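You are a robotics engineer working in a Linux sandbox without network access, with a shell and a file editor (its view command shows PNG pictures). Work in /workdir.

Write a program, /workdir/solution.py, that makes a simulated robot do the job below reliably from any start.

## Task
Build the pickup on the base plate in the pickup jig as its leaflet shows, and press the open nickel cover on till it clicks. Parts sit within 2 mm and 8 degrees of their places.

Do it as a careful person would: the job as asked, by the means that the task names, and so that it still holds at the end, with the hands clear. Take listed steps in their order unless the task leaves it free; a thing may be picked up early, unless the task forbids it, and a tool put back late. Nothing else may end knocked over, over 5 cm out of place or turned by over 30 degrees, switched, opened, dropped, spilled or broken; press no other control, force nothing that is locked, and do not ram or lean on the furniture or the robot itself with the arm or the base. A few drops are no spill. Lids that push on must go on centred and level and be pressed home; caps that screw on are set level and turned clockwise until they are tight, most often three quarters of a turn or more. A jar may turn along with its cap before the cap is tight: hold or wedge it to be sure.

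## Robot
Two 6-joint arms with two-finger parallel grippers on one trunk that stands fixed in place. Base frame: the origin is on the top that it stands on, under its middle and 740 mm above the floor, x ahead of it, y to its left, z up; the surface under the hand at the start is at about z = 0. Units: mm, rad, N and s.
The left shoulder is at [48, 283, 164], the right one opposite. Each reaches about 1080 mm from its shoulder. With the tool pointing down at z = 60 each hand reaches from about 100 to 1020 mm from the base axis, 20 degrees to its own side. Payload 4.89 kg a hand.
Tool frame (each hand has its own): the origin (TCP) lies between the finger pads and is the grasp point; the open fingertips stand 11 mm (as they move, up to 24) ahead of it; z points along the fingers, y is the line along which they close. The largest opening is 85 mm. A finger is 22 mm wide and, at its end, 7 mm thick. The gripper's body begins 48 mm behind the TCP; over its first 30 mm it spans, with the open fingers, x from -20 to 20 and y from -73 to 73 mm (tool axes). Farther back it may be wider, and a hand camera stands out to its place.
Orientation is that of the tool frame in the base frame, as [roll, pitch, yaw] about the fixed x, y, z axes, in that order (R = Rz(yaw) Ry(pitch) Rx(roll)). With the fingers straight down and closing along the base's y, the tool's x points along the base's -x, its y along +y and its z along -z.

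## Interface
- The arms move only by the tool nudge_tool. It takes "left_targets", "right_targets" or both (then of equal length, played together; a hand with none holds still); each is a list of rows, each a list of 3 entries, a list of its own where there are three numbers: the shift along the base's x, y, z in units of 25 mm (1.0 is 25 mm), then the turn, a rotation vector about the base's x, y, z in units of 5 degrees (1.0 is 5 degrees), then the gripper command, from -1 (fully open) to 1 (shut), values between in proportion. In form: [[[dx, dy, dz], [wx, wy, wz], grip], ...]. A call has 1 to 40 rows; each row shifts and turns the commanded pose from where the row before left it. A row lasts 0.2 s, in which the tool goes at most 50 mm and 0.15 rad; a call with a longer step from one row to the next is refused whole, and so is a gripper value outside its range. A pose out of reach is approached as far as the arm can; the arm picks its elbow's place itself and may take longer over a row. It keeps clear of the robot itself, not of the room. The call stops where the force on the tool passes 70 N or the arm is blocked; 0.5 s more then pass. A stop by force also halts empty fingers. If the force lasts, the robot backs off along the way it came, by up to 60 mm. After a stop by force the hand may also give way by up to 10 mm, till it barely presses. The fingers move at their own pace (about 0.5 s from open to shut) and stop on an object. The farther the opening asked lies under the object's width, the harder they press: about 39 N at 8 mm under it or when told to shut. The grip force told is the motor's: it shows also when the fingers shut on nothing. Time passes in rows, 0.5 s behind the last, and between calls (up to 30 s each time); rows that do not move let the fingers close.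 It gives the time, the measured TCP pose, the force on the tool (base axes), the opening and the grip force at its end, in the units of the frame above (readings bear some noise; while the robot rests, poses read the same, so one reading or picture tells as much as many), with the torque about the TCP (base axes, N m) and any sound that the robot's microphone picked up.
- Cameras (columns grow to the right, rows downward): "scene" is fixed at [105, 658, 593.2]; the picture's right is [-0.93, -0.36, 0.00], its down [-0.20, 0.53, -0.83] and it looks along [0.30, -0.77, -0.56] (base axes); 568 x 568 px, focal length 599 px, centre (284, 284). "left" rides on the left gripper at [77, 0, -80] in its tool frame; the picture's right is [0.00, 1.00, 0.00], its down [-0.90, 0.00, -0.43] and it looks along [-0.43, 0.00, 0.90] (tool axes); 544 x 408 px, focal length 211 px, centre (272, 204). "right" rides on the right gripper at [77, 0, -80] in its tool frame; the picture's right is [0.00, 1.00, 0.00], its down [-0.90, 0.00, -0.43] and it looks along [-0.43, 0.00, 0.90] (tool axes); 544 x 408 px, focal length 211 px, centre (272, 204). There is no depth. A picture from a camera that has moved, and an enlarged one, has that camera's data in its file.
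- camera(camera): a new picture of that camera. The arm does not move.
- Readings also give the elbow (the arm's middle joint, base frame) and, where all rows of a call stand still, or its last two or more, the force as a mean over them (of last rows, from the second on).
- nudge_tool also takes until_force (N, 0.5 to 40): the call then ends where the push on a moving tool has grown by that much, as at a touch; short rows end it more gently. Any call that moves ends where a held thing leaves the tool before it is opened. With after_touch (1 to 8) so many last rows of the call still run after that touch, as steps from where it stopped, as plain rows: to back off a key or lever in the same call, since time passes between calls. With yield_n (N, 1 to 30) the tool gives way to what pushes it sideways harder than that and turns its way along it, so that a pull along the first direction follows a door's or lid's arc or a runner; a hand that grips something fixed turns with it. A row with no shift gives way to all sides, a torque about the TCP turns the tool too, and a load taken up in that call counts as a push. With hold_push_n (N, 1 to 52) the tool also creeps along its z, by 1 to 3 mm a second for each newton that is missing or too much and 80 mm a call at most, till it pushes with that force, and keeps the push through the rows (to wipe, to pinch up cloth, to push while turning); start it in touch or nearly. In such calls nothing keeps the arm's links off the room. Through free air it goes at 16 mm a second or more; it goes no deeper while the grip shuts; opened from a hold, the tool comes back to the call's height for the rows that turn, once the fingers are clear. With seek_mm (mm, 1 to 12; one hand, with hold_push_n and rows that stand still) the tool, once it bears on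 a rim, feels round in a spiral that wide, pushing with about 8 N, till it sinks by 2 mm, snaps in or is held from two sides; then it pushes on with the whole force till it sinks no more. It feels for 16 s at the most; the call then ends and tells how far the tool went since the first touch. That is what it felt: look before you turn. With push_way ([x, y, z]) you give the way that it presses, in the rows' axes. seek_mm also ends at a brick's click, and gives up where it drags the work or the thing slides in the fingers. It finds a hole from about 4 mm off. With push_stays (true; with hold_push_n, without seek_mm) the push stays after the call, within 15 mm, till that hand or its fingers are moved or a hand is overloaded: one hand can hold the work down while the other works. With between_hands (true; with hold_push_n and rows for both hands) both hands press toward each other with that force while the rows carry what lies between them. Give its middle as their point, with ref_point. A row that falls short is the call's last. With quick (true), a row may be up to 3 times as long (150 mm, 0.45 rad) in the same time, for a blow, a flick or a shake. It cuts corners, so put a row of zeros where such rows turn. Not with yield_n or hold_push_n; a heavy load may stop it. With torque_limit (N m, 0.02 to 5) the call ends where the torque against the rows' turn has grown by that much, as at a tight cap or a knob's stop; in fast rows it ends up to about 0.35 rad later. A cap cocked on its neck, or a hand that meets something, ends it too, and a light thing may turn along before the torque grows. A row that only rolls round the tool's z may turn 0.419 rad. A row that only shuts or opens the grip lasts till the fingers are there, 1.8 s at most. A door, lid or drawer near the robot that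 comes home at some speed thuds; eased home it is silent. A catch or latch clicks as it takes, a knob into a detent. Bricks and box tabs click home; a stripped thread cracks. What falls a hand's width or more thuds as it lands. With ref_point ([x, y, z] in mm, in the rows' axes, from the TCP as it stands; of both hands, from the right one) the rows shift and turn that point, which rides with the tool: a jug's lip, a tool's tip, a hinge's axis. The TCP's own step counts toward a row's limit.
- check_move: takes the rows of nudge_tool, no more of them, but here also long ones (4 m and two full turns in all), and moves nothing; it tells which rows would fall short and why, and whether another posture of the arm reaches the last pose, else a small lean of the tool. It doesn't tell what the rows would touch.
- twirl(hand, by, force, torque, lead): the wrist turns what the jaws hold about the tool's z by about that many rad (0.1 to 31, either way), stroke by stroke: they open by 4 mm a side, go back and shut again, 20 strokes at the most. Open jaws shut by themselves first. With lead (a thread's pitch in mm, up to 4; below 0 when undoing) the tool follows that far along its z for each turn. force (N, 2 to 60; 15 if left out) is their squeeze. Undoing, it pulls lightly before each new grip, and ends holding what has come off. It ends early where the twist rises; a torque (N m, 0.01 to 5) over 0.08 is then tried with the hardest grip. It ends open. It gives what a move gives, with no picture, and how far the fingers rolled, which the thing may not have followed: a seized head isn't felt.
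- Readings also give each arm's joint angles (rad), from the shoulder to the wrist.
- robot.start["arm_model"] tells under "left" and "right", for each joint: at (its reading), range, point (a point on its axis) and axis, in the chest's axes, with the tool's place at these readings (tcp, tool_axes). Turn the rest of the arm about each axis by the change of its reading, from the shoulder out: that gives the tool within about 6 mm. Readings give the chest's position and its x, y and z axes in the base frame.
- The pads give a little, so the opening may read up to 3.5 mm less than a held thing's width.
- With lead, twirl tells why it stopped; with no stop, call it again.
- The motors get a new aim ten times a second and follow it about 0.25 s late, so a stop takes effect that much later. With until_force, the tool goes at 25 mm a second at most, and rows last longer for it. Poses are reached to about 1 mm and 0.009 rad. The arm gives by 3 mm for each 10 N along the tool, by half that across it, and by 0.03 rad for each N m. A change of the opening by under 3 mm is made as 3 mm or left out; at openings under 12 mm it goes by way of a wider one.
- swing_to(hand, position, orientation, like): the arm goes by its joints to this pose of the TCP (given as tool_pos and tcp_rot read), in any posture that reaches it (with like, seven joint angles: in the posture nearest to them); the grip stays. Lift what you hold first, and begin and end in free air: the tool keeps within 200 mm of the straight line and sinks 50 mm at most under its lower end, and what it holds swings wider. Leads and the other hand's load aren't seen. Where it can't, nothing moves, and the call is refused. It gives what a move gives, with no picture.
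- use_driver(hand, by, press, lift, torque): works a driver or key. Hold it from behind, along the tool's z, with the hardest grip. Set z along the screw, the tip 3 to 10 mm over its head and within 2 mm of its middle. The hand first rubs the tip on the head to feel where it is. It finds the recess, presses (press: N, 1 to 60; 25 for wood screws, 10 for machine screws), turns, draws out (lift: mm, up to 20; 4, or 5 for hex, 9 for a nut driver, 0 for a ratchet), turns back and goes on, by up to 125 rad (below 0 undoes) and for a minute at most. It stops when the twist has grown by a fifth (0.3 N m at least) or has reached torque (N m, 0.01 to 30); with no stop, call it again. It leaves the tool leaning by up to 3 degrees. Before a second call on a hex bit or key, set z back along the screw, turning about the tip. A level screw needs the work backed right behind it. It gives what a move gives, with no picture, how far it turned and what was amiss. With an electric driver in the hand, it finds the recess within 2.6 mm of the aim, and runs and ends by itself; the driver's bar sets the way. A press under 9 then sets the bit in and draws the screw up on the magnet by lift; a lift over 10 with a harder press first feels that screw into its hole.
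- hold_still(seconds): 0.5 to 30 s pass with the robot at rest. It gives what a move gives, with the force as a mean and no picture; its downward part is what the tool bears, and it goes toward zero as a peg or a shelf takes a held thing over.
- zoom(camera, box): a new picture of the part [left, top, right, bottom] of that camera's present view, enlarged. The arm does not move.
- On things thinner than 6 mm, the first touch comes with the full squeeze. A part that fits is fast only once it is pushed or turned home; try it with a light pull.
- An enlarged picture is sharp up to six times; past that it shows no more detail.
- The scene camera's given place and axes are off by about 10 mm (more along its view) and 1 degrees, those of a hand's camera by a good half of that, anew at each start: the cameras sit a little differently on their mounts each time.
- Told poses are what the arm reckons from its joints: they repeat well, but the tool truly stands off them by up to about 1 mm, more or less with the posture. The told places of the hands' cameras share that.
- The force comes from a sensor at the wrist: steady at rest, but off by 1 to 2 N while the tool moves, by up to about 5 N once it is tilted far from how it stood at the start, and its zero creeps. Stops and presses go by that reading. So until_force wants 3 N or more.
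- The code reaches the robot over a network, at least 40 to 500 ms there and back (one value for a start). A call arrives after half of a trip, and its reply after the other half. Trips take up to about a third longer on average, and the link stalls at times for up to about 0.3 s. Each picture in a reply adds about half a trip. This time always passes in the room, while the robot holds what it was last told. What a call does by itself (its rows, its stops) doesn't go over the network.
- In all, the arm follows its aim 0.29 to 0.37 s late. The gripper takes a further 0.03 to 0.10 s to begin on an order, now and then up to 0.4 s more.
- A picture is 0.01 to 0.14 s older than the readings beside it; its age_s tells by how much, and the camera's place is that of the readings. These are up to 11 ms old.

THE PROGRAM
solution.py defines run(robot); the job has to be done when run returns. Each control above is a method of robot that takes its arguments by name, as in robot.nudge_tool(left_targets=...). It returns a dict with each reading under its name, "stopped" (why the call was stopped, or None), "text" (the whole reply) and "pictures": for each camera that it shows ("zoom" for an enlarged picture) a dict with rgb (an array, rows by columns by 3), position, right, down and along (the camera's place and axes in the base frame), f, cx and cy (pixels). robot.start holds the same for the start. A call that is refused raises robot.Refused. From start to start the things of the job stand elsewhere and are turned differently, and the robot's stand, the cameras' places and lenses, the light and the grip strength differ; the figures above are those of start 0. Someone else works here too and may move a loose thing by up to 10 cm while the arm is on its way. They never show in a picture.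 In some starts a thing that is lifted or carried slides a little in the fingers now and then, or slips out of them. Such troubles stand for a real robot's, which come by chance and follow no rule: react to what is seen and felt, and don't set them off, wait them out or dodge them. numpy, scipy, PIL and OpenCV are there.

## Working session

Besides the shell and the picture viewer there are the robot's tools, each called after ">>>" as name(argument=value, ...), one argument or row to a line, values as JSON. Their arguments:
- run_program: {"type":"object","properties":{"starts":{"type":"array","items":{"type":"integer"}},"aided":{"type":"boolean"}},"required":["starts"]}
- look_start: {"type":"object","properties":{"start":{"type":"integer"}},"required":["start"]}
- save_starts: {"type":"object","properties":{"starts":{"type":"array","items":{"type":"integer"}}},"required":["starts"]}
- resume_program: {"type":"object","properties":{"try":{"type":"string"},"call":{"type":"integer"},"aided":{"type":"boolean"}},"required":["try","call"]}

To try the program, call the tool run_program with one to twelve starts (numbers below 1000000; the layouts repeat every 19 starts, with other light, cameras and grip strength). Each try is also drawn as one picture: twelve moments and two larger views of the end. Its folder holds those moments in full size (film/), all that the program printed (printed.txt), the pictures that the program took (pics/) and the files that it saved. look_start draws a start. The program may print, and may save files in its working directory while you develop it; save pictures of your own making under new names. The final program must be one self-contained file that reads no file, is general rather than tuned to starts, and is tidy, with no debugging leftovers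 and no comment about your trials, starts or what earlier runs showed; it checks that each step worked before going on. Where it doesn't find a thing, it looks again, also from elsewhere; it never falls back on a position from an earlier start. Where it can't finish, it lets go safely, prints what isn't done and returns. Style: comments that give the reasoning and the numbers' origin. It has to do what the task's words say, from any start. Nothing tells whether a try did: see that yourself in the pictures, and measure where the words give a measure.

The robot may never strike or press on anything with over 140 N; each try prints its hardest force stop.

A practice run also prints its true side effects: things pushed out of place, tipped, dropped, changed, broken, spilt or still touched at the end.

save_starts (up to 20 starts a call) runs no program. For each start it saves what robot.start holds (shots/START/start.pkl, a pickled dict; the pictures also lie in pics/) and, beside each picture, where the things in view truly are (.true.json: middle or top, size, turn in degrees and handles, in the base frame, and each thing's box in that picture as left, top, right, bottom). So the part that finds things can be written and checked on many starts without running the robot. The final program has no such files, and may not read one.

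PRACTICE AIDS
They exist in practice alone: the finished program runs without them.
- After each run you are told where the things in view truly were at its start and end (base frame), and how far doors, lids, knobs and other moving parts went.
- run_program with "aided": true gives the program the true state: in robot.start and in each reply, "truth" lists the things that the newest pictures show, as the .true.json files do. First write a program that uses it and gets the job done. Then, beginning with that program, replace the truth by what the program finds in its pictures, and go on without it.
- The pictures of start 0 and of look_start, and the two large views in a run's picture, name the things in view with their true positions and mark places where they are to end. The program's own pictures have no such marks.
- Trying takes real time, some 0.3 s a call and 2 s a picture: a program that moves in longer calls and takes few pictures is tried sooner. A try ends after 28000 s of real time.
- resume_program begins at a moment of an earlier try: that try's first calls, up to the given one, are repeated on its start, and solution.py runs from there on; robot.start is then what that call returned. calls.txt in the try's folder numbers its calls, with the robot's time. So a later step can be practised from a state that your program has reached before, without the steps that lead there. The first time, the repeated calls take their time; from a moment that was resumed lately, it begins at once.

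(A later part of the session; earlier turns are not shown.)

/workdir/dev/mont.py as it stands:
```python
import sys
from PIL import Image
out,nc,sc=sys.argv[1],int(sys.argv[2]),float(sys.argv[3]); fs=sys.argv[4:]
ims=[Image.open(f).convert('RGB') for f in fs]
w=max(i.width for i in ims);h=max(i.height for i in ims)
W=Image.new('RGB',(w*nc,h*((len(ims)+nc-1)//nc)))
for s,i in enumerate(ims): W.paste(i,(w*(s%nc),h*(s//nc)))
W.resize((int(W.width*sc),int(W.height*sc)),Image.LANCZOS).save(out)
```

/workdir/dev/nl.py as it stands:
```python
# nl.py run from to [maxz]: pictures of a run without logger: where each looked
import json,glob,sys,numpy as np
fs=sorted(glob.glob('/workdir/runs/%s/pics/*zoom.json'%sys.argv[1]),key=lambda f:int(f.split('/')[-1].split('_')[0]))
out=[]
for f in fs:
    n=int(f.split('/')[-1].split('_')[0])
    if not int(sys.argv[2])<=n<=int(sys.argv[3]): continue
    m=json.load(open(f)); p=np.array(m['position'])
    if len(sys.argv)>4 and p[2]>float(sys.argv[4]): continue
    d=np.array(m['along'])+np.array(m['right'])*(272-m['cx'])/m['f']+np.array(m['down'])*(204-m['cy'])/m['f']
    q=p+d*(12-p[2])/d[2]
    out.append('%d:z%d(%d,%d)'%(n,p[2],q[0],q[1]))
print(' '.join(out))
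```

```bash
cd /workdir && for s in 224 226 227; do echo "== $s"; python dev/nl.py 087_start$s 76 700 200; done | cut -c1-2600
p(){ r=$1; shift; for n in "$@"; do ls runs/087_start$r/pics/$(printf %03d $n)_*zoom.png | head -1; done; }
python dev/mont.py /tmp/m219.png 4 0.7 $(p 219 95 110 116 118 130 137 143 145 154 167 179 205)
python dev/mont.py /tmp/mhold.png 4 0.7 $(p 218 84 94 107 120) $(p 223 128 138 150 163) $(p 228 261 270 282 293)
python dev/mont.py /tmp/mmove.png 4 0.7 $(p 228 194 200 202 211) $(p 220 234 239 241 250) $(p 229 232 234 424 608)
```

```text
== 224
83:z175(326,155) 86:z131(325,156) 96:z175(331,-104) 98:z149(332,-86) 99:z149(333,0) 112:z175(340,-4) 123:z175(279,153) 125:z127(275,152) 135:z174(412,-5) 136:z175(344,-2) 138:z152(392,-5) 139:z152(347,-3) 150:z175(340,-3) 160:z175(363,147) 162:z127(365,147) 171:z175(422,-5) 174:z153(407,-4) 175:z153(337,-3) 187:z175(340,-3) 197:z174(330,-267) 200:z116(330,-265) 208:z175(437,-3) 209:z175(338,-2) 212:z153(419,-2) 213:z153(340,-1) 222:z174(340,-2) 232:z175(403,23) 234:z117(404,23) 243:z174(419,-3) 244:z174(342,-2) 246:z152(399,-2) 247:z152(343,-1) 257:z175(340,-2) 285:z175(257,-116) 288:z127(259,-116) 296:z175(393,-27) 298:z170(390,-27) 299:z170(341,2) 311:z174(340,-2) 320:z175(390,-156) 322:z126(391,-156) 331:z175(394,-18) 333:z170(390,-17) 334:z170(341,0) 343:z174(340,-2) 352:z174(278,38) 354:z126(276,37) 363:z174(395,-7) 365:z170(393,-8) 366:z170(341,-1) 374:z174(340,-2) 413:z175(389,-82) 415:z127(390,-81) 423:z175(393,2) 425:z171(390,1) 426:z171(341,-3) 437:z175(340,-2) 446:z175(269,-79) 448:z127(270,-78) 456:z175(394,12) 459:z170(391,11) 460:z170(341,-4) 469:z175(340,-2) 482:z175(233,58) 484:z127(234,59) 493:z175(394,22) 495:z170(391,22) 496:z170(341,-6) 505:z174(340,-1) 515:z175(447,-64) 517:z122(449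,-67) 525:z175(435,-3) 526:z175(340,-2) 528:z162(423,-3) 529:z162(341,-2) 541:z174(340,-2) 544:z174(340,-2)
== 226
82:z176(252,94) 85:z132(252,90) 94:z175(273,-171) 97:z150(275,-150) 98:z150(276,-56) 110:z175(297,-60) 121:z175(322,89) 123:z128(326,89) 135:z175(304,107) 137:z129(298,107) 147:z175(380,-65) 148:z175(302,-60) 150:z153(359,-61) 151:z153(306,-60) 162:z175(297,-59) 172:z175(237,90) 174:z128(240,90) 183:z174(387,-65) 185:z154(371,-64) 186:z154(292,-60) 196:z175(297,-60) 206:z176(405,-129) 209:z117(407,-127) 217:z174(407,-66) 218:z174(295,-59) 220:z153(386,-64) 221:z153(297,-60) 234:z175(297,-60) 249:z175(387,14) 251:z119(390,15) 260:z176(386,-67) 261:z176(299,-59) 263:z154(366,-63) 264:z154(302,-60) 275:z175(297,-59) 303:z175(150,-200) 305:z128(152,-201) 314:z175(358,-89) 316:z171(354,-89) 317:z171(298,-54) 326:z175(297,-59) 336:z175(413,-67) 338:z129(416,-68) 346:z175(357,-79) 348:z171(354,-79) 349:z171(299,-56) 358:z175(297,-60) 367:z175(425,-44) 369:z128(427,-44) 378:z176(357,-69) 380:z171(354,-69) 381:z171(298,-58) 390:z174(297,-60) 400:z175(331,-151) 402:z129(334,-151) 410:z176(356,-60) 412:z172(354,-60) 413:z172(298,-61) 425:z175(297,-60) 434:z175(227,-23) 436:z128(230,-23) 444:z174(358,-50) 446:z170(354,-49) 448:z170(298,-63) 459:z175(297,-60) 472:z176(273,37) 475:z127(275,38) 483:z175(358,-41) 485:z171(354,-40) 486:z171(298,-65) 496:z174(297,-60) 506:z175(147,10) 508:z122(151,8) 516:z175(409,-68) 517:z175(297,-60) 519:z161(394,-68) 520:z161(298,-61) 531:z175(297,-61) 534:z175(297,-61)
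== 227
82:z175(326,41) 85:z130(327,36) 94:z175(332,-217) 96:z149(333,-195) 98:z149(333,-102) 110:z175(344,-104) 121:z176(368,47) 123:z127(372,47) 132:z175(426,-103) 133:z175(348,-102) 136:z151(403,-103) 137:z151(351,-103) 150:z175(343,-103) 160:z175(283,49) 162:z127(286,49) 171:z176(433,-103) 174:z153(416,-103) 175:z153(339,-103) 188:z175(343,-103) 203:z175(239,-100) 205:z116(241,-103) 214:z175(451,-105) 215:z175(341,-104) 217:z152(429,-104) 218:z152(343,-104) 229:z175(343,-104) 239:z174(477,-18) 241:z116(479,-21) 250:z176(431,-105) 251:z176(346,-103) 253:z152(410,-104) 254:z152(347,-103) 265:z175(343,-103) 294:z175(402,-213) 296:z127(405,-213) 304:z175(402,-128) 306:z171(398,-129) 307:z171(344,-97) 319:z175(343,-103) 328:z175(409,-80) 331:z126(411,-80) 339:z175(404,-119) 341:z169(400,-118) 342:z170(344,-100) 353:z174(343,-103) 362:z175(422,-105) 364:z127(424,-104) 372:z175(402,-109) 375:z170(399,-109) 376:z170(344,-102) 385:z175(343,-103) 394:z175(195,-264) 397:z127(197,-264) 405:z175(404,-99) 407:z170(400,-99) 408:z170(344,-104) 419:z175(344,-104) 428:z174(402,-26) 430:z126(404,-26) 438:z175(403,-89) 440:z170(399,-89) 441:z170(344,-107) 450:z174(343,-103) 497:z175(233,-32) 499:z127(236,-32) 507:z175(403,-79) 509:z170(399,-79) 510:z170(344,-109) 519:z175(343,-103) 528:z176(493,-146) 530:z120(496,-145) 539:z175(451,-105) 540:z175(344,-104) 542:z159(438,-105) 543:z159(345,-104) 555:z175(344,-104) 558:z175(344,-104)
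```

View /tmp/m219.png

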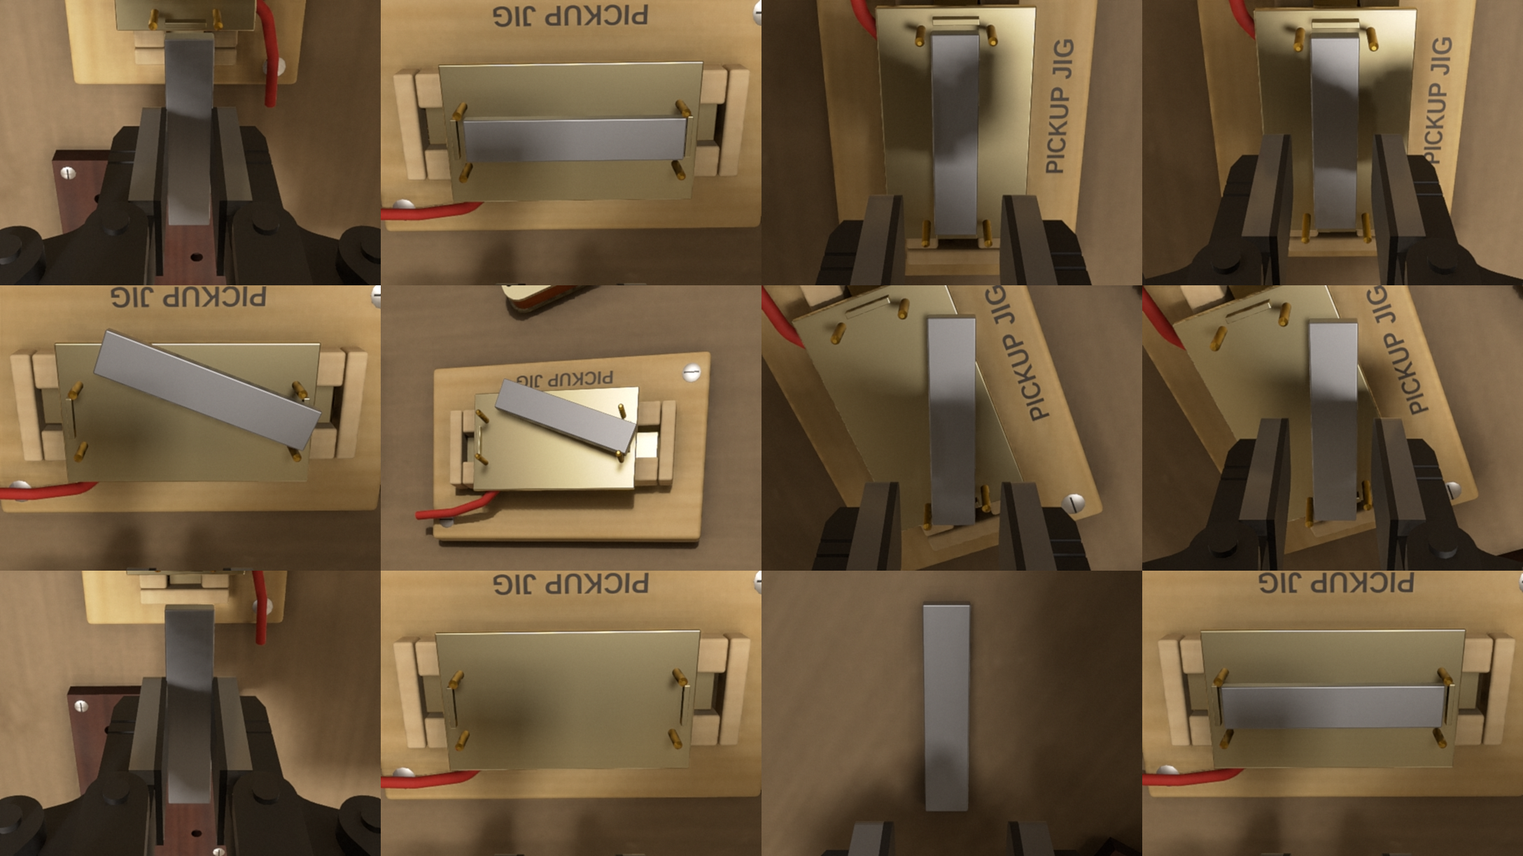

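View /tmp/mhold.png

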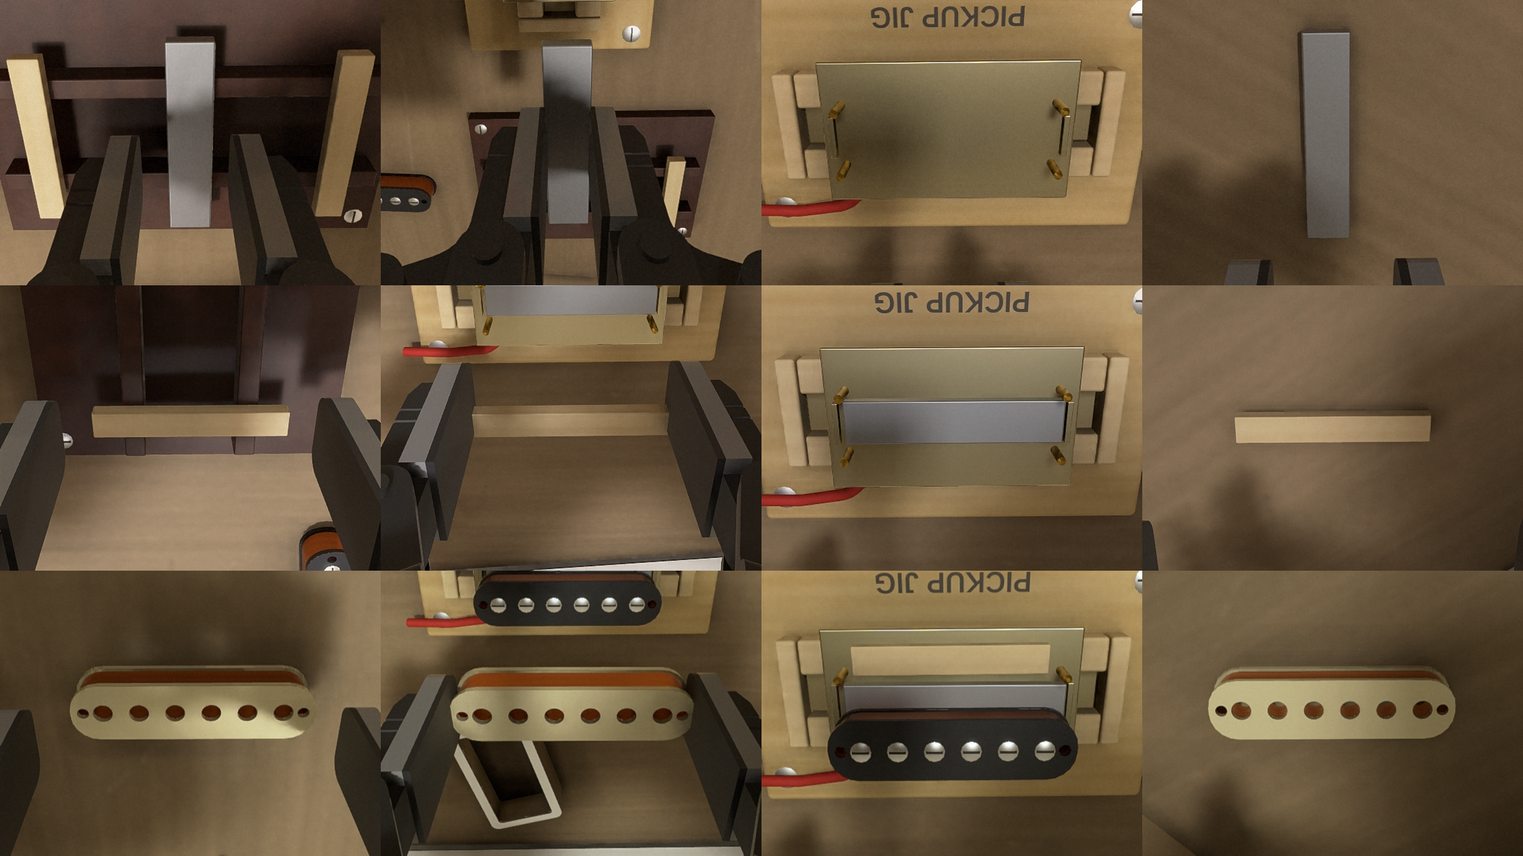

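View /tmp/mmove.png

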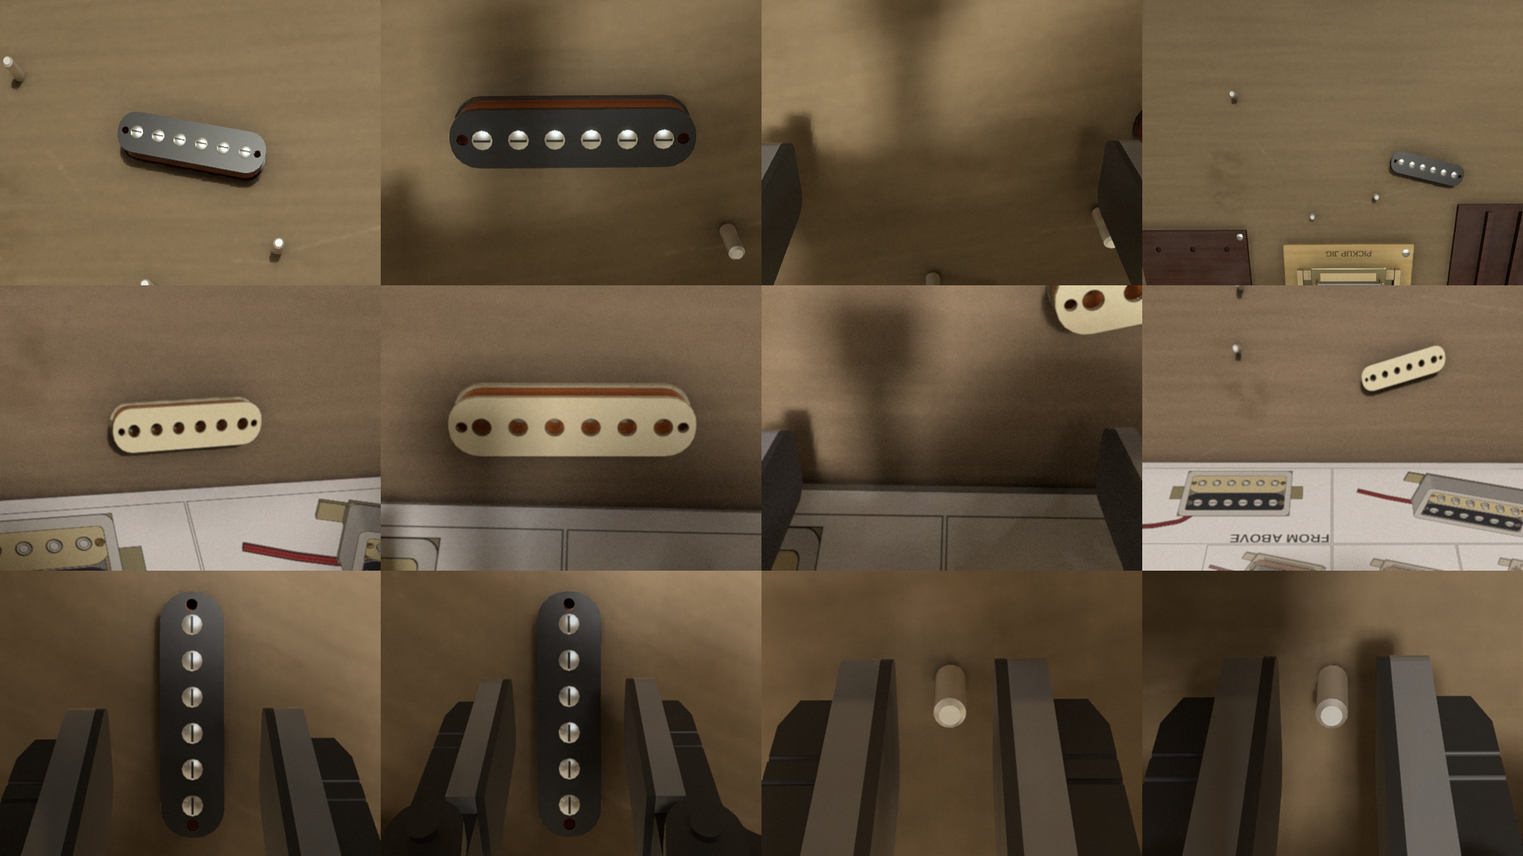

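```bash
cd /workdir && sed -n 100,128p runs/087_start219/calls.txt; ls runs/087_start219/pics | sed -n '200,270p' | grep png | tr '\n' ' '; for s in $(seq 218 229); do echo -n "$s: "; head -c 300 runs/087_start$s/printed.txt; cmp runs/087_start$s/solution.py solution.py && echo " same file"; done
p(){ r=$1; shift; for n in "$@"; do ls runs/087_start$r/pics/$(printf %03d $n)_*.png | head -1; done; }
python dev/mont.py /tmp/m219b.png 4 0.7 $(p 219 119 120 121 122 123 124 125 126 127 128 129 130 2>/dev/null)
```

```text
100 138.2 s nudge_tool
101 141.0 s nudge_tool
102 143.2 s nudge_tool
103 144.8 s nudge_tool
104 146.4 s nudge_tool
105 147.4 s nudge_tool
106 149.3 s nudge_tool
107 149.4 s check_move
108 152.8 s nudge_tool
109 152.9 s zoom
110 155.3 s nudge_tool
111 155.4 s zoom
112 157.4 s nudge_tool
113 157.4 s zoom
114 159.1 s nudge_tool
115 159.2 s zoom
116 162.5 s check_move
117 162.6 s check_move
118 165.5 s nudge_tool
119 166.7 s nudge_tool
120 166.8 s zoom
121 169.5 s nudge_tool
122 169.6 s zoom
123 170.8 s nudge_tool
124 173.6 s nudge_tool
125 175.7 s nudge_tool
126 177.2 s nudge_tool
127 178.8 s nudge_tool
128 178.9 s check_move
373_zoom.png 375_zoom.png 380_zoom.png 382_zoom.png 391_zoom.png 393_zoom.png 394_zoom.png 405_zoom.png 407_zoom.png 409_zoom.png 414_zoom.png 417_zoom.png 425_zoom.png 427_zoom.png 428_zoom.png 438_zoom.png 440_zoom.png 443_zoom.png 448_zoom.png 450_zoom.png 458_zoom.png 460_zoom.png 461_zoom.png 472_zoom.png 474_zoom.png 476_zoom.png 478_zoom.png 480_zoom.png 485_zoom.png 487_zoom.png 495_zoom.png 498_zoom.png 499_zoom.png 507_zoom.png 509_zoom.png 511_zoom.png 218:  same file
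219:  same file
220:  same file
221:  same file
222:  same file
223:  same file
224:  same file
225:  same file
226:  same file
227:  same file
228:  same file
229:  same file
```

View /tmp/m219b.png

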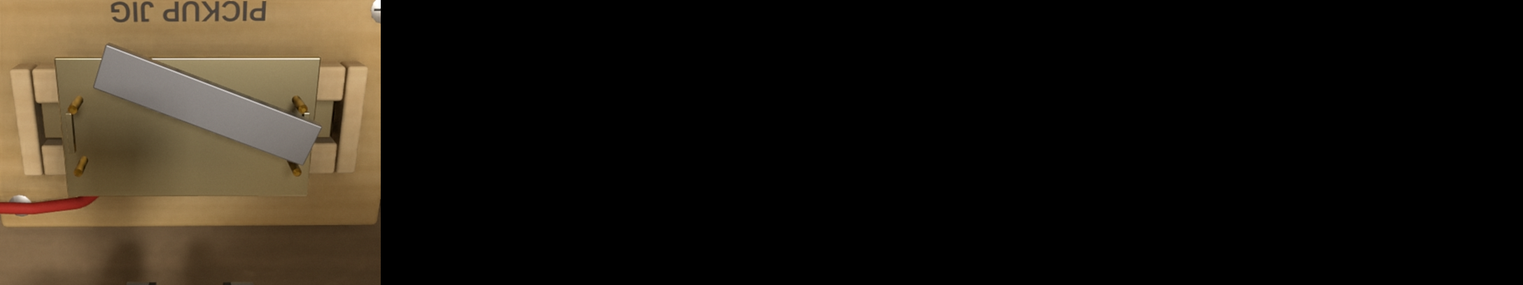

